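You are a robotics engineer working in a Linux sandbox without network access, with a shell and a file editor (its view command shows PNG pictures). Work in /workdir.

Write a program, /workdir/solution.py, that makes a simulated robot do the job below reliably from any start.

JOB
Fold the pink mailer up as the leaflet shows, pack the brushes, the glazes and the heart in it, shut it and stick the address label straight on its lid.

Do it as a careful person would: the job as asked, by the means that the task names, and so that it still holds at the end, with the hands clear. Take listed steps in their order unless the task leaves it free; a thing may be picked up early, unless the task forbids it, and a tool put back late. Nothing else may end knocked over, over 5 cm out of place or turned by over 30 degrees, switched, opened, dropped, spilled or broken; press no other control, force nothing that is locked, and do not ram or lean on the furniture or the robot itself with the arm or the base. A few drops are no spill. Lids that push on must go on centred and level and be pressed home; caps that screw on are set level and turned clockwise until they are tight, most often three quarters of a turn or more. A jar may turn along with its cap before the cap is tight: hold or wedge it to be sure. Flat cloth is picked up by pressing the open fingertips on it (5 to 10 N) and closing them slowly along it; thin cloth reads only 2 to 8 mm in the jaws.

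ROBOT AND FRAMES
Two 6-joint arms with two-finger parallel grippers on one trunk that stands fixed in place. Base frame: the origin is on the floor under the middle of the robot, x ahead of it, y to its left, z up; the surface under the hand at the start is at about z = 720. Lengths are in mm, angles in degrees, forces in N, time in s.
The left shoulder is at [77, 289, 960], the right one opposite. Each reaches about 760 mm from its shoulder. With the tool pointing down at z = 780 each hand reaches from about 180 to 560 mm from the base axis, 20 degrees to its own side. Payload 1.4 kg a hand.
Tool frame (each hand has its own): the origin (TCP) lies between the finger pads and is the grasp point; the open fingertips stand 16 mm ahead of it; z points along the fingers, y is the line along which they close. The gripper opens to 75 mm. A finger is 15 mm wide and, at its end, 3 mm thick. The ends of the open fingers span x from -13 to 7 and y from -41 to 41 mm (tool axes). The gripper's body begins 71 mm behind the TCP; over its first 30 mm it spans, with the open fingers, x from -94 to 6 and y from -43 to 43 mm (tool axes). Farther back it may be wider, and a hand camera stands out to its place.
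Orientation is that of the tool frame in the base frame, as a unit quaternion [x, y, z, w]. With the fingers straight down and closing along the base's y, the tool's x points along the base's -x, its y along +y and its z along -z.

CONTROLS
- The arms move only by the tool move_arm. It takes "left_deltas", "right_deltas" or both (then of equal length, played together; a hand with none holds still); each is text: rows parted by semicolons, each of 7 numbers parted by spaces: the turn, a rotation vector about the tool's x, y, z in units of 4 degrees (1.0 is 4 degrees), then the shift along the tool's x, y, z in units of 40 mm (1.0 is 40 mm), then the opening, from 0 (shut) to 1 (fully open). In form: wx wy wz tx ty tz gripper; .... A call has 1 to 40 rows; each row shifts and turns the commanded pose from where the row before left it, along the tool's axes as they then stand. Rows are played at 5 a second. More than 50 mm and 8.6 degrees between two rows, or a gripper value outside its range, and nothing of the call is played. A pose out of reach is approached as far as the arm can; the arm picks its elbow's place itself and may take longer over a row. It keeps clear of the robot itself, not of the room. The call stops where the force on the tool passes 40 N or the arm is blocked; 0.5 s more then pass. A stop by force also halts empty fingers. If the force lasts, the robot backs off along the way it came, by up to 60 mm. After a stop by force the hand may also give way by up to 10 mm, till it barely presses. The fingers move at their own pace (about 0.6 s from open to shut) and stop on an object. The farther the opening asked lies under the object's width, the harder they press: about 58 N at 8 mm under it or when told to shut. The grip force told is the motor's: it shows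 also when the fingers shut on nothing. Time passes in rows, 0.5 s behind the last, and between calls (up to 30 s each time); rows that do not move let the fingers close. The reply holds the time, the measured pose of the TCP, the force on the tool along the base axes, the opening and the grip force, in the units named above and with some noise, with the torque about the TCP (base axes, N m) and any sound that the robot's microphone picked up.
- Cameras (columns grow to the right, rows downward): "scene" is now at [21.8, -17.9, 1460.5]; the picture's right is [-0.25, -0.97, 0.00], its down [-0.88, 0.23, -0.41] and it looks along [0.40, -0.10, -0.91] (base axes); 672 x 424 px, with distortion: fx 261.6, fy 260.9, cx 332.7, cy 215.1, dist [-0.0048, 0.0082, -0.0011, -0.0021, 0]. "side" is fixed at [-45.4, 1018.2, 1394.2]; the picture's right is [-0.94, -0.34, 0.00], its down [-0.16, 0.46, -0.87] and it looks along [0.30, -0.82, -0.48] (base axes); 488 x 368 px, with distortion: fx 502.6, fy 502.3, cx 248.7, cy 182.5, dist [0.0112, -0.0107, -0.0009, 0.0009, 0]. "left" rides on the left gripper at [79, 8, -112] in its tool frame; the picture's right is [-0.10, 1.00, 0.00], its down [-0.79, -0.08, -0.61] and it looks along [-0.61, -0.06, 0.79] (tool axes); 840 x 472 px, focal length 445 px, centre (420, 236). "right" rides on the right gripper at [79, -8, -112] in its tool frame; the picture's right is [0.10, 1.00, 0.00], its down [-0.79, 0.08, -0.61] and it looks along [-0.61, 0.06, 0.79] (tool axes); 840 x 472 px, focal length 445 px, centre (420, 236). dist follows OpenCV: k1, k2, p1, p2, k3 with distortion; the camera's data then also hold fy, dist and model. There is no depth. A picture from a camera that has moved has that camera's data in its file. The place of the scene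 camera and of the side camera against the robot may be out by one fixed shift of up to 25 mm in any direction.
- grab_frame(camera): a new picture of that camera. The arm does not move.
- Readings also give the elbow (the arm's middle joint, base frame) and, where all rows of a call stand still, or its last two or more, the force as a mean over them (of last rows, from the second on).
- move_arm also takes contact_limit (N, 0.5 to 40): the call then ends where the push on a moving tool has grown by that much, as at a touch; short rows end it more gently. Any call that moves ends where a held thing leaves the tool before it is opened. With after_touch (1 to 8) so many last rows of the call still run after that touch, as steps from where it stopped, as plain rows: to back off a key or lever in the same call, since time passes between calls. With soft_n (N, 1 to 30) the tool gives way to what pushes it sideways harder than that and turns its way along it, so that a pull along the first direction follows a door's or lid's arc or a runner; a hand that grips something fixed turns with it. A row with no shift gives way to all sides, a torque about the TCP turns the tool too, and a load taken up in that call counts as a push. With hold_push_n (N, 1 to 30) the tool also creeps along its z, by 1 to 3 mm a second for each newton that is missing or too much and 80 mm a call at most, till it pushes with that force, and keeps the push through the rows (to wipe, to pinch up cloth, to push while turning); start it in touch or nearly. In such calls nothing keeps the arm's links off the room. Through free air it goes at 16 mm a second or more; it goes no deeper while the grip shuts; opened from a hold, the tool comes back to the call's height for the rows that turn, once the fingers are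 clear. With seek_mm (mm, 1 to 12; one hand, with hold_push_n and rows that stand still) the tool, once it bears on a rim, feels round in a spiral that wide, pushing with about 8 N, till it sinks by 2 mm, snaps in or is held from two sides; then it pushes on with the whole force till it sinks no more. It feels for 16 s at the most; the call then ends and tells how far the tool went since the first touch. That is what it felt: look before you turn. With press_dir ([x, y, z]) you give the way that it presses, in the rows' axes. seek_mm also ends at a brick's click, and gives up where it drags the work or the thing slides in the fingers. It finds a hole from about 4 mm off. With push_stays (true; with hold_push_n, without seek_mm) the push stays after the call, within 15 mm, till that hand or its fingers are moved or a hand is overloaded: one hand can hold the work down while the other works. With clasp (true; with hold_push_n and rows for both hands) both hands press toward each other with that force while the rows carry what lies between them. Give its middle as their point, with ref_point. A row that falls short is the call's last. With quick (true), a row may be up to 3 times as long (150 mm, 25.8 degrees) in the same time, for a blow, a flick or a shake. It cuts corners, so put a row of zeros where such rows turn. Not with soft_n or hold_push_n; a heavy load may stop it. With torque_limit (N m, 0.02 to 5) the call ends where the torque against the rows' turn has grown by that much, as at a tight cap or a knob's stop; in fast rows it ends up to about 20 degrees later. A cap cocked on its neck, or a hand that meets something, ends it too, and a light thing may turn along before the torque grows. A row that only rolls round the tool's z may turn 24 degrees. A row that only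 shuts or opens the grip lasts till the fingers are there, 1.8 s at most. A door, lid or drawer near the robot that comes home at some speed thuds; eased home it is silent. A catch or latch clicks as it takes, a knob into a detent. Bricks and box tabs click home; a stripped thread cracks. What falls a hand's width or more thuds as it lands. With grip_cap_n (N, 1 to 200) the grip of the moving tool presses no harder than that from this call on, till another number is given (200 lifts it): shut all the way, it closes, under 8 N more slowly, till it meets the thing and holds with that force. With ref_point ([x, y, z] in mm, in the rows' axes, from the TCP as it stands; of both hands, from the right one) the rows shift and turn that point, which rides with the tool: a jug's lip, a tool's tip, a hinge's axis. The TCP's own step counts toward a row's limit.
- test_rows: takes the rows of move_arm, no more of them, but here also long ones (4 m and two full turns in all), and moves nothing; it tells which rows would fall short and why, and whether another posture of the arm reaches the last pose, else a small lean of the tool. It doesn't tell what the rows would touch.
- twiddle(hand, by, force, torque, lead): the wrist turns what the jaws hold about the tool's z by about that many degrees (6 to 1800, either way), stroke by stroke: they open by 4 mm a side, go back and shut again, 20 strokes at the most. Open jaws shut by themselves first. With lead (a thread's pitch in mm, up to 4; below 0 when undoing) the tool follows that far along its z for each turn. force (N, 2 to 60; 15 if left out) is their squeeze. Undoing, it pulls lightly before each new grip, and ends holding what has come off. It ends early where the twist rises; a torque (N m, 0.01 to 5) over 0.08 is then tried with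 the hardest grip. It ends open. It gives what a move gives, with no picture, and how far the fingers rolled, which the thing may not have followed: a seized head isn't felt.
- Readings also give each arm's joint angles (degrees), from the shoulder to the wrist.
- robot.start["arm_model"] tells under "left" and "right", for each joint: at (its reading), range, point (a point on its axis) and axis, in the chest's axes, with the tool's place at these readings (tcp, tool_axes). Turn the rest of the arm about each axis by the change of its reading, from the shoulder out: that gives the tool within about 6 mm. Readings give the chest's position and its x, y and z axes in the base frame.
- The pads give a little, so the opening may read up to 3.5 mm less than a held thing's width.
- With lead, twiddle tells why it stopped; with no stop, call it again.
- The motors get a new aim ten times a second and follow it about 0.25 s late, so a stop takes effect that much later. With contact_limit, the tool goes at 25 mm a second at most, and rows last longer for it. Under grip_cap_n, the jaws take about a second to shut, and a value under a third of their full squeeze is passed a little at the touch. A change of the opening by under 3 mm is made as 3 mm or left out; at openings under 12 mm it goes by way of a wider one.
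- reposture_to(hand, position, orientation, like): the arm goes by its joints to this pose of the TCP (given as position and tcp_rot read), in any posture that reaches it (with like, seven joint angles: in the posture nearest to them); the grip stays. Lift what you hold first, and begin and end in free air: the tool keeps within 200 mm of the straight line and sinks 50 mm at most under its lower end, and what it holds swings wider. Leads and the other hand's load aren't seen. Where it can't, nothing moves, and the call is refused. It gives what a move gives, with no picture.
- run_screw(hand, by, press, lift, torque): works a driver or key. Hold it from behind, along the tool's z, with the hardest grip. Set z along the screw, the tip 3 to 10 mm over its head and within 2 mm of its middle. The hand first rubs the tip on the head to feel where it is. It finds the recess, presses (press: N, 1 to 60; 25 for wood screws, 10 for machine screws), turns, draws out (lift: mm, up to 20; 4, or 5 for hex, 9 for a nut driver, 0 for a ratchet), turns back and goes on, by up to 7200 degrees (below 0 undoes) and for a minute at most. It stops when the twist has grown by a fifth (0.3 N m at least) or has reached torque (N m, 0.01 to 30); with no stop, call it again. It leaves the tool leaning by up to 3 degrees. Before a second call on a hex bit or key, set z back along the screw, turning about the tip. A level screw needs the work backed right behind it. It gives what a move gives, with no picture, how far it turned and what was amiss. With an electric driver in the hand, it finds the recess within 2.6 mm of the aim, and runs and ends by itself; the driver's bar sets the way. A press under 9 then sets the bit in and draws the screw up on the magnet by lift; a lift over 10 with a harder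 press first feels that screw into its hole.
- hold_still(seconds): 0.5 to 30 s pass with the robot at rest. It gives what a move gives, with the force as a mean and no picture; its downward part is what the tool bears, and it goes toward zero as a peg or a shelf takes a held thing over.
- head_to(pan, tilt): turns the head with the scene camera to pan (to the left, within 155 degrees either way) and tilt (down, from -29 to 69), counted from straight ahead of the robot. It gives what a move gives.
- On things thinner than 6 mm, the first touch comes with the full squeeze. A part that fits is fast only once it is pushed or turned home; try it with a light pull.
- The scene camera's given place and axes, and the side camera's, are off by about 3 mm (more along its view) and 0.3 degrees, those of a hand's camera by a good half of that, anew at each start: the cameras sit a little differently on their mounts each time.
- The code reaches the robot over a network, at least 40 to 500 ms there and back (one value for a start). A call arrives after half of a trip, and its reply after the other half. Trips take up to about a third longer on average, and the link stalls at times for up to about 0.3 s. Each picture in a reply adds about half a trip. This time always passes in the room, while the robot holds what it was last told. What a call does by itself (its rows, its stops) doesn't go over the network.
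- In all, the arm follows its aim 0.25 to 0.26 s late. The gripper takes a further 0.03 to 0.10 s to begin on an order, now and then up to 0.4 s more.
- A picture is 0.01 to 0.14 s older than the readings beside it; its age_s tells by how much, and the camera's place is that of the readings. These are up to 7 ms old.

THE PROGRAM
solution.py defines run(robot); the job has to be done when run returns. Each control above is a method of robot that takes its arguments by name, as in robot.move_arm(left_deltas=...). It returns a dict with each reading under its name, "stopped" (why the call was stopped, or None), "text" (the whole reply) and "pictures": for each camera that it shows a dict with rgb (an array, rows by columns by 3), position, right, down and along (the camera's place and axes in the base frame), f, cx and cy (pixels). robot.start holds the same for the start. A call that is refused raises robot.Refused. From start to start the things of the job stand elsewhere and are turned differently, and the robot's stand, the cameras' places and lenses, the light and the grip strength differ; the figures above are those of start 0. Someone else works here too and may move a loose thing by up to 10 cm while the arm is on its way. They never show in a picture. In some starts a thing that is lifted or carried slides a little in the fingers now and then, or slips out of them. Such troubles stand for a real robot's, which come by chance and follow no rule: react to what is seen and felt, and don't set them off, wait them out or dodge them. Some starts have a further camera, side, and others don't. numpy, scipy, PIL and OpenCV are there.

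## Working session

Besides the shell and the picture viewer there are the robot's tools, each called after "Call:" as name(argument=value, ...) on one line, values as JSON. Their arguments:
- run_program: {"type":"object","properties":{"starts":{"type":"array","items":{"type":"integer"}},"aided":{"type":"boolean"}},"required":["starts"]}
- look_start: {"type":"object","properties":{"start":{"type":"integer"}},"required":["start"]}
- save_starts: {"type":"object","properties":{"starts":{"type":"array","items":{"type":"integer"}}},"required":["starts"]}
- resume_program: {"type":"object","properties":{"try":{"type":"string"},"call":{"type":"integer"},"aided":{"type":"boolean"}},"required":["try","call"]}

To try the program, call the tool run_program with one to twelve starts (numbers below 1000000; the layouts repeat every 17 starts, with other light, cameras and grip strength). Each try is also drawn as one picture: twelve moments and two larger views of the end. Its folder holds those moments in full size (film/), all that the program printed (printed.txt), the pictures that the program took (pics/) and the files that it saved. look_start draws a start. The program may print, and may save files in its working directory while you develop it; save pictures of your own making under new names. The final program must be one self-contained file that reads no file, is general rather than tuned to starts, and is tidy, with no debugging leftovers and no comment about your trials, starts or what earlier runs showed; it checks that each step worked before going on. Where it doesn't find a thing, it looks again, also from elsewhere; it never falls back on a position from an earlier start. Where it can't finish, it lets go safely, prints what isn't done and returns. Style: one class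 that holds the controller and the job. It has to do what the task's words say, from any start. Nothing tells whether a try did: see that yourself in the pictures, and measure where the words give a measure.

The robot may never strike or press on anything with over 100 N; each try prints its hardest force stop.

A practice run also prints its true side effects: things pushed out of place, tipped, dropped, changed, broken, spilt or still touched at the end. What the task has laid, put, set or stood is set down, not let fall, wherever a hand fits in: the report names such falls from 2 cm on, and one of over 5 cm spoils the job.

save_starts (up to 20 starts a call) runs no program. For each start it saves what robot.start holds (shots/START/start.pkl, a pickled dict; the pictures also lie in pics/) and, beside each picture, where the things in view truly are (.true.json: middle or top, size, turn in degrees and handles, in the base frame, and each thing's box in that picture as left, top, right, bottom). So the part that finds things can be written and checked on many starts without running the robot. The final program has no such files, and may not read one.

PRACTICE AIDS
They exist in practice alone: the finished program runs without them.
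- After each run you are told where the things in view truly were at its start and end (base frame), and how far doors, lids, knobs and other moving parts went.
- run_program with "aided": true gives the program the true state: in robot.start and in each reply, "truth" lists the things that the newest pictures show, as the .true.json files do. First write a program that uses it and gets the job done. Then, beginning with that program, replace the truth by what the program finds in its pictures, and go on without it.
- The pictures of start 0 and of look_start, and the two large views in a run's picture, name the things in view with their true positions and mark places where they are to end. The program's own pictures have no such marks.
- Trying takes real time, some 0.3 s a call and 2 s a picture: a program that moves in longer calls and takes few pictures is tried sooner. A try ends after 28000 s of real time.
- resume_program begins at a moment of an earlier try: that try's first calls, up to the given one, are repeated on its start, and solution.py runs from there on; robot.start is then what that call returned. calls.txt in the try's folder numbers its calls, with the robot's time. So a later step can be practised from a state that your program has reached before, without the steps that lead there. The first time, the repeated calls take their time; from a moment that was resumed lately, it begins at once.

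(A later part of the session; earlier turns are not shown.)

Call:
run_program(starts=[29,30,31,32,33,34,35,36,39], aided=true)

```text
start 29: the program ran to its end; ended at 956 s after 441 calls; force stops 0; side effects: none; picture: runs/074_start29/film.png
truly, at the start (base frame, mm): pink mailer middle [342.0, -87.0, 721.0], turned -106.0 degrees; brushes middle [288.0, 249.0, 738.0], turned 88.0 degrees; pink mailer inside top [346.0, -88.0, 723.0], turned -106.0 degrees; glazes middle [363.0, 249.0, 739.0], turned 93.0 degrees; heart middle [439.0, 269.0, 738.0], turned 84.0 degrees; address label middle [373.0, -533.0, 795.0], turned -91.0 degrees; pink mailer front wall middle [256.0, -61.0, 721.0], turned to 0.0 degrees (shut 90.0, open 0.0); pink mailer right outer wall middle [306.0, -211.0, 721.0], turned to -0.0 degrees (shut 90.0, open 0.0); pink mailer right front ear middle [223.0, -178.0, 721.0], turned to -0.0 degrees (shut 90.0, open 0.0); pink mailer back wall middle [429.0, -112.0, 721.0], turned to -0.0 degrees (shut 90.0, open 0.0); pink mailer right wall top middle [296.0, -245.0, 721.0], turned to 0.0 degrees (shut 90.0, open 0.0); pink mailer right back ear middle [394.0, -228.0, 721.0], turned to 0.0 degrees (shut 90.0, open 0.0); pink mailer left outer wall middle [379.0, 38.0, 721.0], turned to -0.0 degrees (shut 90.0, open 0.0); pink mailer left front ear middle [291.0, 55.0, 721.0], turned to -0.0 degrees (shut 90.0, open 0.0); pink mailer right inner wall middle [286.0, -278.0, 721.0], turned to 0.0 degrees (shut 90.0, open 0.0); pink mailer left back ear middle [462.0, 5.0, 721.0], turned to 0.0 degrees (shut 90.0, open 0.0)
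truly, at the end (base frame, mm): pink mailer middle [419.0, -86.0, 722.0], turned -98.0 degrees; brushes middle [288.0, 249.0, 738.0], turned 88.0 degrees; pink mailer inside top [422.0, -86.0, 723.0], turned -98.0 degrees; glazes middle [363.0, 249.0, 739.0], turned 93.0 degrees; heart middle [439.0, 269.0, 738.0], turned 84.0 degrees; address label middle [373.0, -533.0, 795.0], turned -91.0 degrees; label feeder middle [418.0, -534.0, 757.0], turned -91.0 degrees; pink mailer right inner wall middle [392.0, -283.0, 722.0], turned to 0.0 degrees (shut 90.0, open 0.0); goods board middle [363.0, 249.0, 725.0], turned 90.0 degrees; pink mailer right wall top middle [397.0, -249.0, 722.0], turned to 0.0 degrees (shut 90.0, open 0.0); pink mailer right front ear middle [314.0, -194.0, 722.0], turned to 0.1 degrees (shut 90.0, open 0.0); pink mailer right outer wall middle [401.0, -215.0, 722.0], turned to 0.2 degrees (shut 90.0, open 0.0); pink mailer right back ear middle [495.0, -188.0, 748.0], turned to 97.1 degrees (shut 90.0, open 0.0)
truly, parts that move: pink mailer front wall turns from 90 (shut) to 0 (open) degrees: 0 at the start, -0.1 to 3.7 on the way, 0.9 at the end; pink mailer right outer wall turns from 90 (shut) to 0 (open) degrees: -0 at the start, -0 to 0.2 on the way, 0.2 at the end; pink mailer right front ear turns from 90 (shut) to 0 (open) degrees: -0 at the start, -0 to 0.1 on the way, 0.1 at the end; pink mailer back wall turns from 90 (shut) to 0 (open) degrees: -0 at the start, -0.2 to 0.1 on the way, -0 at the end; pink mailer right wall top turns from 90 (shut) to 0 (open) degrees: 0 at the start, 0 to 0 on the way, 0 at the end; pink mailer right back ear turns from 90 (shut) to 0 (open) degrees: 0 at the start, 0 to 172 on the way, 97.1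 at the end; pink mailer left outer wall turns from 90 (shut) to 0 (open) degrees: -0 at the start, -0 to 0.3 on the way, 0 at the end; pink mailer left front ear turns from 90 (shut) to 0 (open) degrees: -0 at the start, -0 to 0.3 on the way, 0.3 at the end
FAILED bending the front by 38 degrees did not work

start 30: the program ran to its end; ended at 1367 s after 637 calls; force stops 2, the hardest at 52 N; side effects: kit box right side is still touched; kit box right inner is still touched; picture: runs/074_start30/film.png
truly, at the start (base frame, mm): pink mailer middle [331.0, -160.0, 721.0], turned -80.0 degrees; brushes middle [413.0, 155.0, 738.0], turned -143.0 degrees; pink mailer inside top [335.0, -160.0, 723.0], turned -80.0 degrees; glazes middle [366.0, 213.0, 739.0], turned -138.0 degrees; heart middle [302.0, 260.0, 738.0], turned -147.0 degrees; address label middle [354.0, -551.0, 795.0], turned -90.0 degrees; pink mailer left inner wall middle [296.0, 36.0, 721.0], turned to 0.0 degrees (shut 90.0, open 0.0); pink mailer left wall top middle [302.0, 2.0, 721.0], turned to -0.0 degrees (shut 90.0, open 0.0); pink mailer left outer wall middle [308.0, -32.0, 721.0], turned to -0.0 degrees (shut 90.0, open 0.0); pink mailer right outer wall middle [354.0, -288.0, 721.0], turned to -0.0 degrees (shut 90.0, open 0.0); pink mailer left front ear middle [222.0, -57.0, 721.0], turned to -0.0 degrees (shut 90.0, open 0.0); pink mailer right back ear middle [440.0, -264.0, 721.0], turned to 0.0 degrees (shut 90.0, open 0.0); pink mailer right wall top middle [360.0, -323.0, 721.0], turned to -0.0 degrees (shut 90.0, open 0.0); pink mailer back wall middle [420.0, -144.0, 721.0], turned to -0.0 degrees (shut 90.0, open 0.0); pink mailer right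 front ear middle [264.0, -295.0, 721.0], turned to -0.0 degrees (shut 90.0, open 0.0); pink mailer left back ear middle [397.0, -25.0, 721.0], turned to 0.0 degrees (shut 90.0, open 0.0)
truly, at the end (base frame, mm): pink mailer middle [448.0, -27.0, 722.0], turned -88.0 degrees; brushes middle [412.0, 159.0, 738.0], turned -143.0 degrees; pink mailer inside top [452.0, -27.0, 724.0], turned -88.0 degrees; glazes middle [365.0, 217.0, 739.0], turned -138.0 degrees; heart middle [302.0, 264.0, 738.0], turned -147.0 degrees; address label middle [354.0, -551.0, 795.0], turned -90.0 degrees; pink mailer right outer wall middle [452.0, -126.0, 753.0], turned to 89.7 degrees (shut 90.0, open 0.0); pink mailer right inner wall middle [451.0, -119.0, 755.0], turned to 99.5 degrees (shut 90.0, open 0.0); pink mailer right front ear middle [418.0, -124.0, 752.0], turned to 89.5 degrees (shut 90.0, open 0.0); pink mailer right wall top middle [452.0, -123.0, 785.0], turned to 80.9 degrees (shut 90.0, open 0.0); pink mailer right back ear middle [485.0, -121.0, 752.0], turned to 89.5 degrees (shut 90.0, open 0.0); pink mailer front wall middle [388.0, -30.0, 753.0], turned to 89.2 degrees (shut 90.0, open 0.0); pink mailer right lid wing middle [512.0, -136.0, 843.0], turned to 0.8 degrees (shut 90.0, open 0.0); pink mailer back wall middle [507.0, -25.0, 754.0], turned to 89.3 degrees (shut 90.0, open 0.0); pink mailer lid middle [508.0, -26.0, 843.0], turned to 0.2 degrees (shut 90.0, open 0.0); pink mailer left inner wall middle [444.0, 64.0, 754.0], turned to 85.8 degrees (shut 90.0, open 0.0)
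truly, parts that move: pink mailer left inner wall turns from 90 (shut) to 0 (open) degrees: 0 at the start, -0.2 to 115.6 on the way, 85.8 at the end; pink mailer left wall top turns from 90 (shut) to 0 (open) degrees: -0 at the start, -2.9 to 94.9 on the way, 93.6 at the end; pink mailer left outer wall turns from 90 (shut) to 0 (open) degrees: -0 at the start, -0.1 to 92.9 on the way, 89.6 at the end; pink mailer right outer wall turns from 90 (shut) to 0 (open) degrees: -0 at the start, -0.1 to 90.5 on the way, 89.7 at the end; pink mailer left front ear turns from 90 (shut) to 0 (open) degrees: -0 at the start, -2.6 to 161.6 on the way, 89.9 at the end; pink mailer right back ear turns from 90 (shut) to 0 (open) degrees: 0 at the start, 0 to 172 on the way, 89.5 at the end; pink mailer right wall top turns from 90 (shut) to 0 (open) degrees: -0 at the start, -0.4 to 98 on the way, 80.9 at the end; pink mailer back wall turns from 90 (shut) to 0 (open) degrees: -0 at the start, -0.1 to 89.3 on the way, 89.3 at the end
too many troubles

start 31: the program ran to its end; ended at 1026 s after 450 calls; force stops 0; side effects: kit box right back ear is still touched; kit box left back ear is still touched; kit box right front ear is still touched; picture: runs/074_start31/film.png
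truly, at the start (base frame, mm): pink mailer middle [369.0, -155.0, 721.0], turned -112.0 degrees; brushes middle [449.0, 214.0, 738.0], turned -159.0 degrees; pink mailer inside top [372.0, -157.0, 723.0], turned -112.0 degrees; glazes middle [420.0, 283.0, 739.0], turned -154.0 degrees; heart middle [373.0, 345.0, 738.0], turned -163.0 degrees; address label middle [439.0, -459.0, 795.0], turned -124.0 degrees; pink mailer front wall middle [285.0, -122.0, 721.0], turned to 0.0 degrees (shut 90.0, open 0.0); pink mailer left front ear middle [330.0, -10.0, 721.0], turned to -0.0 degrees (shut 90.0, open 0.0); pink mailer left inner wall middle [442.0, 30.0, 721.0], turned to 0.0 degrees (shut 90.0, open 0.0); pink mailer left wall top middle [429.0, -2.0, 721.0], turned to -0.0 degrees (shut 90.0, open 0.0); goods board middle [420.0, 283.0, 725.0], turned -157.0 degrees; pink mailer right front ear middle [241.0, -235.0, 721.0], turned to -0.0 degrees (shut 90.0, open 0.0); pink mailer left outer wall middle [417.0, -34.0, 721.0], turned to -0.0 degrees (shut 90.0, open 0.0); pink mailer right outer wall middle [321.0, -276.0, 721.0], turned to -0.0 degrees (shut 90.0, open 0.0); pink mailer back wall middle [453.0, -189.0, 721.0], turned to -0.0 degrees (shut 90.0, open 0.0); pink mailer right wall top middle [308.0, -308.0, 721.0], turned to -0.0 degrees (shut 90.0, open 0.0)
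truly, at the end (base frame, mm): pink mailer middle [431.0, -158.0, 724.0], turned -111.0 degrees; brushes middle [449.0, 214.0, 738.0], turned -159.0 degrees; pink mailer inside top [435.0, -160.0, 726.0], turned -111.0 degrees; glazes middle [420.0, 283.0, 739.0], turned -154.0 degrees; heart middle [373.0, 345.0, 738.0], turned -163.0 degrees; address label middle [439.0, -459.0, 795.0], turned -124.0 degrees; pink mailer left back ear middle [496.0, -81.0, 758.0], turned to 89.4 degrees (shut 90.0, open 0.0); pink mailer right back ear middle [428.0, -258.0, 757.0], turned to 91.9 degrees (shut 90.0, open 0.0); pink mailer left outer wall middle [479.0, -37.0, 725.0], turned to 0.0 degrees (shut 90.0, open 0.0); pink mailer right front ear middle [359.0, -233.0, 757.0], turned to 88.5 degrees (shut 90.0, open 0.0); pink mailer right outer wall middle [384.0, -279.0, 724.0], turned to 0.7 degrees (shut 90.0, open 0.0); pink mailer left front ear middle [428.0, -56.0, 758.0], turned to 91.6 degrees (shut 90.0, open 0.0); pink mailer left wall top middle [491.0, -4.0, 725.0], turned to -1.6 degrees (shut 90.0, open 0.0); pink mailer right wall top middle [371.0, -312.0, 725.0], turned to -0.6 degrees (shut 90.0, open 0.0); pink mailer right lid wing middle [447.0, -283.0, 848.0], turned to 0.2 degrees (shut 90.0, open 0.0); pink mailer left lid wing middle [528.0, -78.0, 849.0], turned to -0.3 degrees (shut 90.0, open 0.0)
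truly, parts that move: pink mailer front wall turns from 90 (shut) to 0 (open) degrees: 0 at the start, 0 to 135.4 on the way, 78 at the end; pink mailer left front ear turns from 90 (shut) to 0 (open) degrees: -0 at the start, -1.4 to 158.2 on the way, 91.6 at the end; pink mailer left inner wall turns from 90 (shut) to 0 (open) degrees: 0 at the start, 0 to 32.2 on the way, 9.2 at the end; pink mailer left wall top turns from 90 (shut) to 0 (open) degrees: -0 at the start, -4.3 to 10 on the way, -1.6 at the end; pink mailer right front ear turns from 90 (shut) to 0 (open) degrees: -0 at the start, -1.4 to 159.4 on the way, 88.5 at the end; pink mailer left outer wall turns from 90 (shut) to 0 (open) degrees: -0 at the start, -0.1 to 0.6 on the way, 0 at the end; pink mailer right outer wall turns from 90 (shut) to 0 (open) degrees: -0 at the start, -0.1 to 0.7 on the way, 0.7 at the end; pink mailer back wall turns from 90 (shut) to 0 (open) degrees: -0 at the start, -0 to 92.1 on the way, 87.2 at the end
too many troubles

start 32: the program ran to its end; ended at 1241 s after 554 calls; force stops 0; side effects: kit box left back ear is still touched; kit box right side is still touched; kit box right roll is still touched; picture: runs/074_start32/film.png
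truly, at the start (base frame, mm): pink mailer middle [378.0, 41.0, 721.0], turned -65.0 degrees; brushes middle [618.0, 430.0, 738.0], turned -110.0 degrees; pink mailer inside top [382.0, 43.0, 723.0], turned -65.0 degrees; glazes middle [547.0, 453.0, 739.0], turned -105.0 degrees; heart middle [469.0, 458.0, 738.0], turned -114.0 degrees; address label middle [410.0, -370.0, 795.0], turned -60.0 degrees; pink mailer front wall middle [296.0, 4.0, 721.0], turned to 0.0 degrees (shut 90.0, open 0.0); pink mailer left inner wall middle [295.0, 222.0, 721.0], turned to 0.0 degrees (shut 90.0, open 0.0); pink mailer right front ear middle [347.0, -106.0, 721.0], turned to -0.0 degrees (shut 90.0, open 0.0); pink mailer left wall top middle [309.0, 191.0, 721.0], turned to -0.0 degrees (shut 90.0, open 0.0); pink mailer left front ear middle [247.0, 114.0, 721.0], turned to -0.0 degrees (shut 90.0, open 0.0); pink mailer left outer wall middle [324.0, 159.0, 721.0], turned to -0.0 degrees (shut 90.0, open 0.0); pink mailer left back ear middle [409.0, 188.0, 721.0], turned to 0.0 degrees (shut 90.0, open 0.0); pink mailer right outer wall middle [432.0, -77.0, 721.0], turned to -0.0 degrees (shut 90.0, open 0.0); pink mailer right wall top middle [447.0, -109.0, 721.0], turned to -0.0 degrees (shut 90.0, open 0.0); pink mailer left lid wing middle [496.0, 216.0, 721.0], turned to 0.0 degrees (shut 90.0, open 0.0)
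truly, at the end (base frame, mm): pink mailer middle [408.0, 36.0, 721.0], turned -68.0 degrees; brushes middle [618.0, 430.0, 738.0], turned -110.0 degrees; pink mailer inside top [411.0, 38.0, 723.0], turned -68.0 degrees; glazes middle [547.0, 453.0, 739.0], turned -105.0 degrees; heart middle [469.0, 458.0, 738.0], turned -114.0 degrees; address label middle [410.0, -370.0, 795.0], turned -60.0 degrees; pink mailer right back ear middle [473.0, -40.0, 751.0], turned to 89.6 degrees (shut 90.0, open 0.0); pink mailer right outer wall middle [445.0, -55.0, 753.0], turned to 89.8 degrees (shut 90.0, open 0.0); pink mailer right inner wall middle [442.0, -48.0, 756.0], turned to 108.9 degrees (shut 90.0, open 0.0); pink mailer left back ear middle [402.0, 136.0, 751.0], turned to 91.1 degrees (shut 90.0, open 0.0); pink mailer right wall top middle [443.0, -52.0, 786.0], turned to 69.8 degrees (shut 90.0, open 0.0); pink mailer left front ear middle [338.0, 110.0, 755.0], turned to 91.6 degrees (shut 90.0, open 0.0); pink mailer right front ear middle [410.0, -66.0, 755.0], turned to 89.5 degrees (shut 90.0, open 0.0); pink mailer left outer wall middle [359.0, 157.0, 722.0], turned to 0.4 degrees (shut 90.0, open 0.0); pink mailer left wall top middle [345.0, 189.0, 722.0], turned to 0.1 degrees (shut 90.0, open 0.0); pink mailer left lid wing middle [418.0, 160.0, 843.0], turned to 1.0 degrees (shut 90.0, open 0.0)
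truly, parts that move: pink mailer front wall turns from 90 (shut) to 0 (open) degrees: 0 at the start, 0 to 136.6 on the way, 78.8 at the end; pink mailer left inner wall turns from 90 (shut) to 0 (open) degrees: 0 at the start, -0.1 to 37.5 on the way, 15.1 at the end; pink mailer right front ear turns from 90 (shut) to 0 (open) degrees: -0 at the start, -2.7 to 159.9 on the way, 89.5 at the end; pink mailer left wall top turns from 90 (shut) to 0 (open) degrees: -0 at the start, -0 to 10 on the way, 0.1 at the end; pink mailer left front ear turns from 90 (shut) to 0 (open) degrees: -0 at the start, -2.7 to 157.9 on the way, 91.6 at the end; pink mailer left outer wall turns from 90 (shut) to 0 (open) degrees: -0 at the start, -0.1 to 1 on the way, 0.4 at the end; pink mailer left back ear turns from 90 (shut) to 0 (open) degrees: 0 at the start, 0 to 172 on the way, 91.1 at the end; pink mailer right outer wall turns from 90 (shut) to 0 (open) degrees: -0 at the start, -1.1 to 93.9 on the way, 89.8 at the end
too many troubles

start 33: the program ran to its end; ended at 1386 s after 615 calls; force stops 0; side effects: kit box right side is still touched; kit box left inner is still touched; picture: runs/074_start33/film.png
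truly, at the start (base frame, mm): pink mailer middle [450.0, -142.0, 721.0], turned -107.0 degrees; brushes middle [433.0, 203.0, 738.0], turned 123.0 degrees; pink mailer inside top [454.0, -143.0, 723.0], turned -107.0 degrees; glazes middle [494.0, 247.0, 739.0], turned 128.0 degrees; heart middle [544.0, 307.0, 738.0], turned 119.0 degrees; address label middle [414.0, -475.0, 795.0], turned -96.0 degrees; pink mailer right front ear middle [329.0, -231.0, 721.0], turned to -0.0 degrees (shut 90.0, open 0.0); pink mailer front wall middle [364.0, -115.0, 721.0], turned to 0.0 degrees (shut 90.0, open 0.0); pink mailer right outer wall middle [412.0, -266.0, 721.0], turned to -0.0 degrees (shut 90.0, open 0.0); pink mailer right wall top middle [401.0, -299.0, 721.0], turned to -0.0 degrees (shut 90.0, open 0.0); pink mailer right inner wall middle [391.0, -332.0, 721.0], turned to 0.0 degrees (shut 90.0, open 0.0); pink mailer left front ear middle [401.0, 0.0, 721.0], turned to -0.0 degrees (shut 90.0, open 0.0); goods board middle [494.0, 247.0, 725.0], turned 125.0 degrees; pink mailer right back ear middle [499.0, -284.0, 721.0], turned to 0.0 degrees (shut 90.0, open 0.0); pink mailer back wall middle [537.0, -169.0, 721.0], turned to -0.0 degrees (shut 90.0, open 0.0); pink mailer left outer wall middle [489.0, -18.0, 721.0], turned to -0.0 degrees (shut 90.0, open 0.0)
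truly, at the end (base frame, mm): pink mailer middle [391.0, -45.0, 722.0], turned -74.0 degrees; brushes middle [433.0, 203.0, 738.0], turned 123.0 degrees; pink mailer inside top [395.0, -43.0, 723.0], turned -74.0 degrees; glazes middle [494.0, 247.0, 739.0], turned 128.0 degrees; heart middle [544.0, 307.0, 738.0], turned 119.0 degrees; address label middle [414.0, -475.0, 795.0], turned -96.0 degrees; pink mailer right wall top middle [417.0, -136.0, 785.0], turned to 89.2 degrees (shut 90.0, open 0.0); pink mailer right outer wall middle [418.0, -139.0, 753.0], turned to 89.5 degrees (shut 90.0, open 0.0); pink mailer right inner wall middle [416.0, -132.0, 754.0], turned to 90.2 degrees (shut 90.0, open 0.0); pink mailer left inner wall middle [346.0, 111.0, 758.0], turned to 37.6 degrees (shut 90.0, open 0.0); pink mailer right front ear middle [384.0, -145.0, 753.0], turned to 89.5 degrees (shut 90.0, open 0.0); pink mailer right back ear middle [449.0, -127.0, 752.0], turned to 89.5 degrees (shut 90.0, open 0.0); pink mailer left wall top middle [346.0, 112.0, 725.0], turned to 58.8 degrees (shut 90.0, open 0.0); pink mailer left lid wing middle [418.0, 78.0, 843.0], turned to 0.5 degrees (shut 90.0, open 0.0); pink mailer right lid wing middle [479.0, -134.0, 843.0], turned to 0.8 degrees (shut 90.0, open 0.0); pink mailer left back ear middle [396.0, 56.0, 752.0], turned to 89.7 degrees (shut 90.0, open 0.0)
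truly, parts that move: pink mailer right front ear turns from 90 (shut) to 0 (open) degrees: -0 at the start, -6.8 to 158.5 on the way, 89.5 at the end; pink mailer front wall turns from 90 (shut) to 0 (open) degrees: 0 at the start, 0 to 137.2 on the way, 87.8 at the end; pink mailer right outer wall turns from 90 (shut) to 0 (open) degrees: -0 at the start, -1.1 to 91.3 on the way, 89.5 at the end; pink mailer right wall top turns from 90 (shut) to 0 (open) degrees: -0 at the start, -4.9 to 90.2 on the way, 89.2 at the end; pink mailer right inner wall turns from 90 (shut) to 0 (open) degrees: 0 at the start, -0.1 to 125.3 on the way, 90.2 at the end; pink mailer left front ear turns from 90 (shut) to 0 (open) degrees: -0 at the start, -3.6 to 145.5 on the way, 82 at the end; pink mailer right back ear turns from 90 (shut) to 0 (open) degrees: 0 at the start, 0 to 172 on the way, 89.5 at the end; pink mailer back wall turns from 90 (shut) to 0 (open) degrees: -0 at the start, -0.2 to 89.5 on the way, 89.3 at the end
too many troubles

start 34: the program ran to its end; ended at 49 s after 20 calls; force stops 0; side effects: none; picture: runs/074_start34/film.png
truly, at the start (base frame, mm): pink mailer middle [275.0, -116.0, 721.0], turned -119.0 degrees; brushes middle [275.0, 272.0, 738.0], turned 68.0 degrees; pink mailer inside top [278.0, -118.0, 723.0], turned -119.0 degrees; glazes middle [346.0, 246.0, 739.0], turned 73.0 degrees; heart middle [424.0, 240.0, 738.0], turned 64.0 degrees; address label middle [350.0, -489.0, 795.0], turned -108.0 degrees; pink mailer back wall middle [354.0, -160.0, 721.0], turned to -0.0 degrees (shut 90.0, open 0.0); pink mailer lid middle [432.0, -202.0, 721.0], turned to 0.0 degrees (shut 90.0, open 0.0); pink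 mailer right back ear middle [295.0, -265.0, 721.0], turned to 0.0 degrees (shut 90.0, open 0.0); pink mailer right lid wing middle [380.0, -299.0, 721.0], turned to 0.0 degrees (shut 90.0, open 0.0); pink mailer tuck flap middle [507.0, -243.0, 721.0], turned to 0.0 degrees (shut 90.0, open 0.0); pink mailer right outer wall middle [212.0, -230.0, 721.0], turned to -0.0 degrees (shut 90.0, open 0.0); pink mailer left lid wing middle [486.0, -106.0, 721.0], turned to 0.0 degrees (shut 90.0, open 0.0); pink mailer left back ear middle [411.0, -52.0, 721.0], turned to 0.0 degrees (shut 90.0, open 0.0); pink mailer right wall top middle [196.0, -261.0, 721.0], turned to -0.0 degrees (shut 90.0, open 0.0); pink mailer left front ear middle [255.0, 33.0, 721.0], turned to -0.0 degrees (shut 90.0, open 0.0)
truly, at the end (base frame, mm): pink mailer middle [275.0, -116.0, 721.0], turned -119.0 degrees; brushes middle [275.0, 272.0, 738.0], turned 68.0 degrees; pink mailer inside top [278.0, -118.0, 723.0], turned -119.0 degrees; glazes middle [346.0, 246.0, 739.0], turned 73.0 degrees; heart middle [424.0, 240.0, 738.0], turned 64.0 degrees; address label middle [350.0, -489.0, 795.0], turned -108.0 degrees; pink mailer right outer wall middle [212.0, -230.0, 721.0], turned to -0.0 degrees (shut 90.0, open 0.0); pink mailer right front ear middle [138.0, -180.0, 721.0], turned to -0.0 degrees (shut 90.0, open 0.0); pink mailer right wall top middle [196.0, -261.0, 721.0], turned to -0.0 degrees (shut 90.0, open 0.0); pink mailer right back ear middle [295.0, -265.0, 721.0], turned to 0.0 degrees (shut 90.0, open 0.0); pink mailer right inner wall middle [179.0, -291.0, 721.0], turned to 0.0 degrees (shut 90.0, open 0.0); pink mailer front wall middle [195.0, -73.0, 721.0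], turned to 0.0 degrees (shut 90.0, open 0.0); pink mailer back wall middle [354.0, -160.0, 721.0], turned to -0.0 degrees (shut 90.0, open 0.0); pink mailer right lid wing middle [380.0, -299.0, 721.0], turned to 0.0 degrees (shut 90.0, open 0.0); pink mailer lid middle [432.0, -202.0, 721.0], turned to 0.0 degrees (shut 90.0, open 0.0); pink mailer left outer wall middle [337.0, -2.0, 721.0], turned to -0.0 degrees (shut 90.0, open 0.0)
truly, parts that move: pink mailer back wall turns from 90 (shut) to 0 (open) degrees: -0 at the start, -0 to -0 on the way, -0 at the end; pink mailer lid turns from 90 (shut) to 0 (open) degrees: 0 at the start, 0 to 0 on the way, 0 at the end; pink mailer right back ear turns from 90 (shut) to 0 (open) degrees: 0 at the start, 0 to 0 on the way, 0 at the end; pink mailer right lid wing turns from 90 (shut) to 0 (open) degrees: 0 at the start, 0 to 0 on the way, 0 at the end; pink mailer tuck flap turns from 90 (shut) to 0 (open) degrees: 0 at the start, 0 to 0 on the way, 0 at the end; pink mailer right outer wall turns from 90 (shut) to 0 (open) degrees: -0 at the start, -0 to -0 on the way, -0 at the end; pink mailer left lid wing turns from 90 (shut) to 0 (open) degrees: 0 at the start, 0 to 0 on the way, 0 at the end; pink mailer left back ear turns from 90 (shut) to 0 (open) degrees: 0 at the start, 0 to 0 on the way, 0 at the end
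FAILED an arm was stopped: out of reach

start 35: the program ran to its end; ended at 1805 s after 771 calls; force stops 0; side effects: kit glazes was dropped, not set down; glazes was let fall 6 cm into its place; picture: runs/074_start35/film.png
truly, at the start (base frame, mm): pink mailer middle [447.0, -172.0, 721.0], turned -75.0 degrees; brushes middle [489.0, 202.0, 738.0], turned 85.0 degrees; pink mailer inside top [451.0, -171.0, 723.0], turned -75.0 degrees; glazes middle [564.0, 199.0, 739.0], turned 90.0 degrees; heart middle [641.0, 215.0, 738.0], turned 81.0 degrees; address label middle [478.0, -503.0, 795.0], turned -128.0 degrees; pink mailer front wall middle [360.0, -195.0, 721.0], turned to 0.0 degrees (shut 90.0, open 0.0); pink mailer right front ear middle [393.0, -312.0, 721.0], turned to -0.0 degrees (shut 90.0, open 0.0); pink mailer right outer wall middle [481.0, -297.0, 721.0], turned to -0.0 degrees (shut 90.0, open 0.0); pink mailer right wall top middle [490.0, -331.0, 721.0], turned to -0.0 degrees (shut 90.0, open 0.0); pink mailer left front ear middle [330.0, -78.0, 721.0], turned to -0.0 degrees (shut 90.0, open 0.0); pink mailer right inner wall middle [499.0, -364.0, 721.0], turned to 0.0 degrees (shut 90.0, open 0.0); pink mailer back wall middle [535.0, -148.0, 721.0], turned to -0.0 degrees (shut 90.0, open 0.0); pink mailer right back ear middle [565.0, -266.0, 721.0], turned to -0.0 degrees (shut 90.0, open 0.0); pink mailer left outer wall middle [414.0, -46.0, 721.0], turned to -0.0 degrees (shut 90.0, open 0.0); pink mailer left wall top middle [405.0, -13.0, 721.0], turned to -0.0 degrees (shut 90.0, open 0.0)
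truly, at the end (base frame, mm): pink mailer middle [400.0, -115.0, 721.0], turned -88.0 degrees; brushes middle [430.0, -115.0, 731.0], turned 92.0 degrees; pink mailer inside top [404.0, -115.0, 723.0], turned -88.0 degrees; glazes middle [395.0, -114.0, 732.0], turned 92.0 degrees; heart middle [371.0, -118.0, 744.0], turned 92.0 degrees; address label middle [478.0, -503.0, 795.0], turned -128.0 degrees; label feeder middle [514.0, -531.0, 757.0], turned -128.0 degrees; pink mailer right wall top middle [404.0, -211.0, 784.0], turned to 93.3 degrees (shut 90.0, open 0.0); pink mailer right lid wing middle [476.0, -200.0, 846.0], turned to 88.4 degrees (shut 90.0, open 0.0); pink mailer right front ear middle [371.0, -212.0, 752.0], turned to 89.5 degrees (shut 90.0, open 0.0); pink mailer right outer wall middle [404.0, -214.0, 753.0], turned to 89.6 degrees (shut 90.0, open 0.0); pink mailer right inner wall middle [404.0, -207.0, 753.0], turned to 86.0 degrees (shut 90.0, open 0.0); pink mailer right back ear middle [437.0, -209.0, 752.0], turned to 89.5 degrees (shut 90.0, open 0.0); pink mailer tuck flap middle [502.0, -111.0, 899.0], turned to 81.6 degrees (shut 90.0, open 0.0); pink mailer front wall middle [341.0, -118.0, 753.0], turned to 89.5 degrees (shut 90.0, open 0.0); pink mailer lid middle [491.0, -112.0, 832.0], turned to -32.8 degrees (shut 90.0, open 0.0)
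truly, parts that move: pink mailer front wall turns from 90 (shut) to 0 (open) degrees: 0 at the start, 0 to 135.9 on the way, 89.5 at the end; pink mailer right front ear turns from 90 (shut) to 0 (open) degrees: -0 at the start, -2 to 160.1 on the way, 89.5 at the end; pink mailer right outer wall turns from 90 (shut) to 0 (open) degrees: -0 at the start, -0.1 to 90.5 on the way, 89.6 at the end; pink mailer right wall top turns from 90 (shut) to 0 (open) degrees: -0 at the start, -0.2 to 93.5 on the way, 93.3 at the end; pink mailer left front ear turns from 90 (shut) to 0 (open) degrees: -0 at the start, -2 to 161.1 on the way, 89.5 at the end; pink mailer right inner wall turns from 90 (shut) to 0 (open) degrees: 0 at the start, -0.2 to 129 on the way, 86 at the end; pink mailer back wall turns from 90 (shut) to 0 (open) degrees: -0 at the start, -0.2 to 91.2 on the way, 89.3 at the end; pink mailer right back ear turns from 90 (shut) to 0 (open) degrees: -0 at the start, -0 to 172 on the way, 89.5 at the end
too many troubles

start 36: the program ran to its end; ended at 1054 s after 484 calls; force stops 0; side effects: none; picture: runs/074_start36/film.png
truly, at the start (base frame, mm): pink mailer middle [322.0, -22.0, 721.0], turned -79.0 degrees; brushes middle [518.0, 296.0, 738.0], turned -175.0 degrees; pink mailer inside top [326.0, -21.0, 723.0], turned -79.0 degrees; glazes middle [509.0, 371.0, 739.0], turned -170.0 degrees; heart middle [480.0, 444.0, 738.0], turned -179.0 degrees; address label middle [347.0, -413.0, 795.0], turned -90.0 degrees; pink mailer front wall middle [234.0, -38.0, 721.0], turned to 0.0 degrees (shut 90.0, open 0.0); pink mailer left front ear middle [213.0, 81.0, 721.0], turned to -0.0 degrees (shut 90.0, open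 0.0); goods board middle [509.0, 371.0, 725.0], turned -173.0 degrees; pink mailer right front ear middle [257.0, -157.0, 721.0], turned to -0.0 degrees (shut 90.0, open 0.0); pink mailer left outer wall middle [299.0, 106.0, 721.0], turned to -0.0 degrees (shut 90.0, open 0.0); pink mailer right outer wall middle [346.0, -150.0, 721.0], turned to -0.0 degrees (shut 90.0, open 0.0); pink mailer back wall middle [412.0, -5.0, 721.0], turned to -0.0 degrees (shut 90.0, open 0.0); pink mailer left wall top middle [292.0, 140.0, 721.0], turned to -0.0 degrees (shut 90.0, open 0.0); pink mailer left inner wall middle [286.0, 174.0, 721.0], turned to 0.0 degrees (shut 90.0, open 0.0); pink mailer right wall top middle [353.0, -184.0, 721.0], turned to -0.0 degrees (shut 90.0, open 0.0)
truly, at the end (base frame, mm): pink mailer middle [342.0, -6.0, 721.0], turned -79.0 degrees; brushes middle [518.0, 296.0, 738.0], turned -175.0 degrees; pink mailer inside top [346.0, -6.0, 723.0], turned -79.0 degrees; glazes middle [509.0, 371.0, 739.0], turned -170.0 degrees; heart middle [480.0, 444.0, 738.0], turned -179.0 degrees; address label middle [347.0, -413.0, 795.0], turned -90.0 degrees; pink mailer right lid wing middle [422.0, -103.0, 843.0], turned to -0.9 degrees (shut 90.0, open 0.0); pink mailer right wall top middle [361.0, -100.0, 785.0], turned to 90.0 degrees (shut 90.0, open 0.0); pink mailer right back ear middle [393.0, -93.0, 752.0], turned to 89.5 degrees (shut 90.0, open 0.0); pink mailer right outer wall middle [362.0, -103.0, 753.0], turned to 89.6 degrees (shut 90.0, open 0.0); pink mailer right inner wall middle [361.0, -96.0, 754.0], turned to 89.4 degrees (shut 90.0, open 0.0); pink mailer lid middle [400.0, 5.0, 842.0], turned to -0.0 degrees (shut 90.0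, open 0.0); pink mailer tuck flap middle [400.0, 5.0, 927.0], turned to -0.0 degrees (shut 90.0, open 0.0); pink mailer right front ear middle [329.0, -106.0, 752.0], turned to 89.5 degrees (shut 90.0, open 0.0); pink mailer back wall middle [400.0, 5.0, 753.0], turned to 90.2 degrees (shut 90.0, open 0.0); pink mailer front wall middle [284.0, -18.0, 753.0], turned to 89.4 degrees (shut 90.0, open 0.0)
truly, parts that move: pink mailer front wall turns from 90 (shut) to 0 (open) degrees: 0 at the start, 0 to 137.4 on the way, 89.4 at the end; pink mailer left front ear turns from 90 (shut) to 0 (open) degrees: -0 at the start, -3.8 to 160.9 on the way, 89.5 at the end; pink mailer right front ear turns from 90 (shut) to 0 (open) degrees: -0 at the start, -3.8 to 162.2 on the way, 89.5 at the end; pink mailer left outer wall turns from 90 (shut) to 0 (open) degrees: -0 at the start, -0.1 to 90.6 on the way, 89.6 at the end; pink mailer right outer wall turns from 90 (shut) to 0 (open) degrees: -0 at the start, -0.4 to 91.9 on the way, 89.6 at the end; pink mailer back wall turns from 90 (shut) to 0 (open) degrees: -0 at the start, -0 to 91.2 on the way, 90.2 at the end; pink mailer left wall top turns from 90 (shut) to 0 (open) degrees: -0 at the start, -0.5 to 91.5 on the way, 90.3 at the end; pink mailer left inner wall turns from 90 (shut) to 0 (open) degrees: 0 at the start, 0 to 138 on the way, 89.1 at the end
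too many troubles

start 39: the program ran to its end; ended at 712 s after 304 calls; force stops 0; side effects: none; picture: runs/074_start39/film.png
truly, at the start (base frame, mm): pink mailer middle [440.0, -172.0, 721.0], turned -94.0 degrees; brushes middle [573.0, 357.0, 738.0], turned 55.0 degrees; pink mailer inside top [444.0, -172.0, 723.0], turned -94.0 degrees; glazes middle [636.0, 316.0, 739.0], turned 60.0 degrees; heart middle [711.0, 291.0, 738.0], turned 51.0 degrees; address label middle [547.0, -490.0, 795.0], turned -121.0 degrees; pink mailer right inner wall middle [426.0, -370.0, 721.0], turned to 0.0 degrees (shut 90.0, open 0.0); pink mailer right front ear middle [342.0, -286.0, 721.0], turned to -0.0 degrees (shut 90.0, open 0.0); pink mailer right wall top middle [428.0, -336.0, 721.0], turned to 0.0 degrees (shut 90.0, open 0.0); pink mailer right outer wall middle [431.0, -301.0, 721.0], turned to -0.0 degrees (shut 90.0, open 0.0); label feeder middle [585.0, -513.0, 757.0], turned -121.0 degrees; pink mailer right back ear middle [520.0, -299.0, 721.0], turned to 0.0 degrees (shut 90.0, open 0.0); pink mailer front wall middle [350.0, -165.0, 721.0], turned to 0.0 degrees (shut 90.0, open 0.0)
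truly, at the end (base frame, mm): pink mailer middle [489.0, -21.0, 722.0], turned -87.0 degrees; brushes middle [573.0, 357.0, 738.0], turned 55.0 degrees; pink mailer inside top [493.0, -21.0, 723.0], turned -87.0 degrees; glazes middle [636.0, 316.0, 739.0], turned 60.0 degrees; heart middle [711.0, 291.0, 738.0], turned 51.0 degrees; address label middle [547.0, -490.0, 795.0], turned -121.0 degrees; label feeder middle [585.0, -513.0, 757.0], turned -121.0 degrees; pink mailer right inner wall middle [501.0, -220.0, 722.0], turned to -0.0 degrees (shut 90.0, open 0.0); pink mailer right front ear middle [417.0, -146.0, 744.0], turned to 0.0 degrees (shut 90.0, open 0.0); pink mailer left inner wall middle [478.0, 178.0, 722.0], turned to -0.0 degrees (shut 90.0, open 0.0); pink mailer right wall top middle [499.0, -185.0, 722.0], turned to -0.0 degrees (shut 90.0, open 0.0)
truly, parts that move: pink mailer right inner wall turns from 90 (shut) to 0 (open) degrees: 0 at the start, -0.1 to 0 on the way, -0 at the end; pink mailer right front ear turns from 90 (shut) to 0 (open) degrees: -0 at the start, -0 to -0 on the way, 0 at the end; pink mailer right wall top turns from 90 (shut) to 0 (open) degrees: 0 at the start, -0.1 to 0 on the way, -0 at the end; pink mailer right outer wall turns from 90 (shut) to 0 (open) degrees: -0 at the start, -0 to 0.4 on the way, 0.2 at the end; pink mailer right back ear turns from 90 (shut) to 0 (open) degrees: 0 at the start, 0 to 172 on the way, 98.2 at the end; pink mailer front wall turns from 90 (shut) to 0 (open) degrees: 0 at the start, 0 to 86.5 on the way, 47.1 at the end; pink mailer right lid wing turns from 90 (shut) to 0 (open) degrees: 0 at the start, 0 to 0.4 on the way, 0.4 at the end; pink mailer left outer wall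 turns from 90 (shut) to 0 (open) degrees: -0 at the start, -0 to 0.4 on the way, 0 at the end
too many troubles
```

```bash
cd /workdir; for s in 29 30 31 32 33 34 35 36 39; do echo "== $s"; grep -E "TROUBLE|FAILED" runs/074_start$s/log.txt | cut -c1-200 | uniq -c | head -6; done
```

```text
== 29
      1   TROUBLE bending the back ear by 80 degrees the left back ear does not come off the table until_done:2201 perform:1191 fold_back_ear:1479 start_fold:1329
      4   TROUBLE bending the front by 38 degrees the front does not come off the table until_done:2201 perform:1191 raise_front:1340 start_fold:1329
      1 FAILED bending the front by 38 degrees did not work run:2394 experiment:2410 fold:2245 bend:2213 until_done:2207
== 30
      1   TROUBLE bending the back ear by 80 degrees the left back ear does not come off the table until_done:2201 perform:1191 fold_back_ear:1479 start_fold:1329
      1   TROUBLE bending the back ear by 80 degrees the right back ear does not come off the table until_done:2201 perform:1191 fold_back_ear:1479 start_fold:1329
      2   TROUBLE bending the front by 38 degrees the front does not come off the table until_done:2201 perform:1191 raise_front:1340 start_fold:1329
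      1   TROUBLE walls the mailer is not where it was fold_walls:2228 perform:1191 roll:1694 approach:1205
== 31
      2   TROUBLE bending the front by 38 degrees the front does not come off the table until_done:2201 perform:1191 raise_front:1340 start_fold:1329
      1   TROUBLE bending the front by 38 degrees an arm was stopped: stopped in row 15 (right hand): the held thing left the tool; the commanded pose is now the measured one move:860 play:853 drive:825 <gene
      3   TROUBLE walls the tabs of the left wall do not click fold_walls:2232 perform:1191 roll:1712
== 32
      1   TROUBLE bending the back ear by 80 degrees the left back ear does not come off the table until_done:2201 perform:1191 fold_back_ear:1479 start_fold:1329
      2   TROUBLE bending the front by 38 degrees the front does not come off the table until_done:2201 perform:1191 raise_front:1340 start_fold:1329
      1   TROUBLE bending the front by 38 degrees an arm was stopped: stopped in row 15 (left hand): the held thing left the tool; the commanded pose is now the measured one move:860 play:853 drive:825 <genex
      2   TROUBLE walls the tabs of the right wall do not click fold_walls:2232 perform:1191 roll:1712
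== 33
      1   TROUBLE bending the back ear by 80 degrees there is no place on the table that leaves room for the hands until_done:2201 perform:1184
      2   TROUBLE bending the front by 38 degrees the front does not come off the table until_done:2201 perform:1191 raise_front:1340 start_fold:1329
      3   TROUBLE walls the tabs of the left wall do not click fold_walls:2228 perform:1191 roll:1712
== 34
      1 FAILED an arm was stopped: out of reach go:1026 realign:791 drive:825 <genexpr>:825 send:836
== 35
      1   TROUBLE bending the front by 38 degrees the front does not come off the table until_done:2201 perform:1191 raise_front:1340 start_fold:1329
      1   TROUBLE bending the front by 66 degrees an arm was stopped: stopped in row 11 (left hand): the held thing left the tool; the commanded pose is now the measured one move:860 play:853 drive:825 <genex
      1   TROUBLE packing the brushes the left arm was stopped on its way until_done:2201 perform:1191 pack:2006 approach:1200 go:1029
      1   TROUBLE packing the brushes the brushes cannot be made out until_done:2201 perform:1191 pack:2005 pick:1956
      1   TROUBLE packing the heart the heart cannot be made out until_done:2201 perform:1191 pack:2005 pick:1956
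== 36
      1   TROUBLE bending the front by 38 degrees the front does not come off the table until_done:2201 perform:1191 raise_front:1340 start_fold:1329
      1   TROUBLE bending the wing by 74 degrees there is no clear way for the left hand perform:1191 fold_wing:1791 hold:1401 go:1023 route:1014
      1   TROUBLE bending the wing by 74 degrees an arm was stopped: out of reach move:860 play:853 drive:825 <genexpr>:825 send:836
      2   TROUBLE bending the wing by 74 degrees there is no clear way for the left hand perform:1191 fold_wing:1791 hold:1401 go:1023 route:1014
== 39
      2   TROUBLE bending the front by 38 degrees the front does not come off the table until_done:2201 perform:1191 raise_front:1340 start_fold:1329
      4   TROUBLE bending the front by 66 degrees there is no place on the table that leaves room for the hands until_done:2201 perform:1184
```

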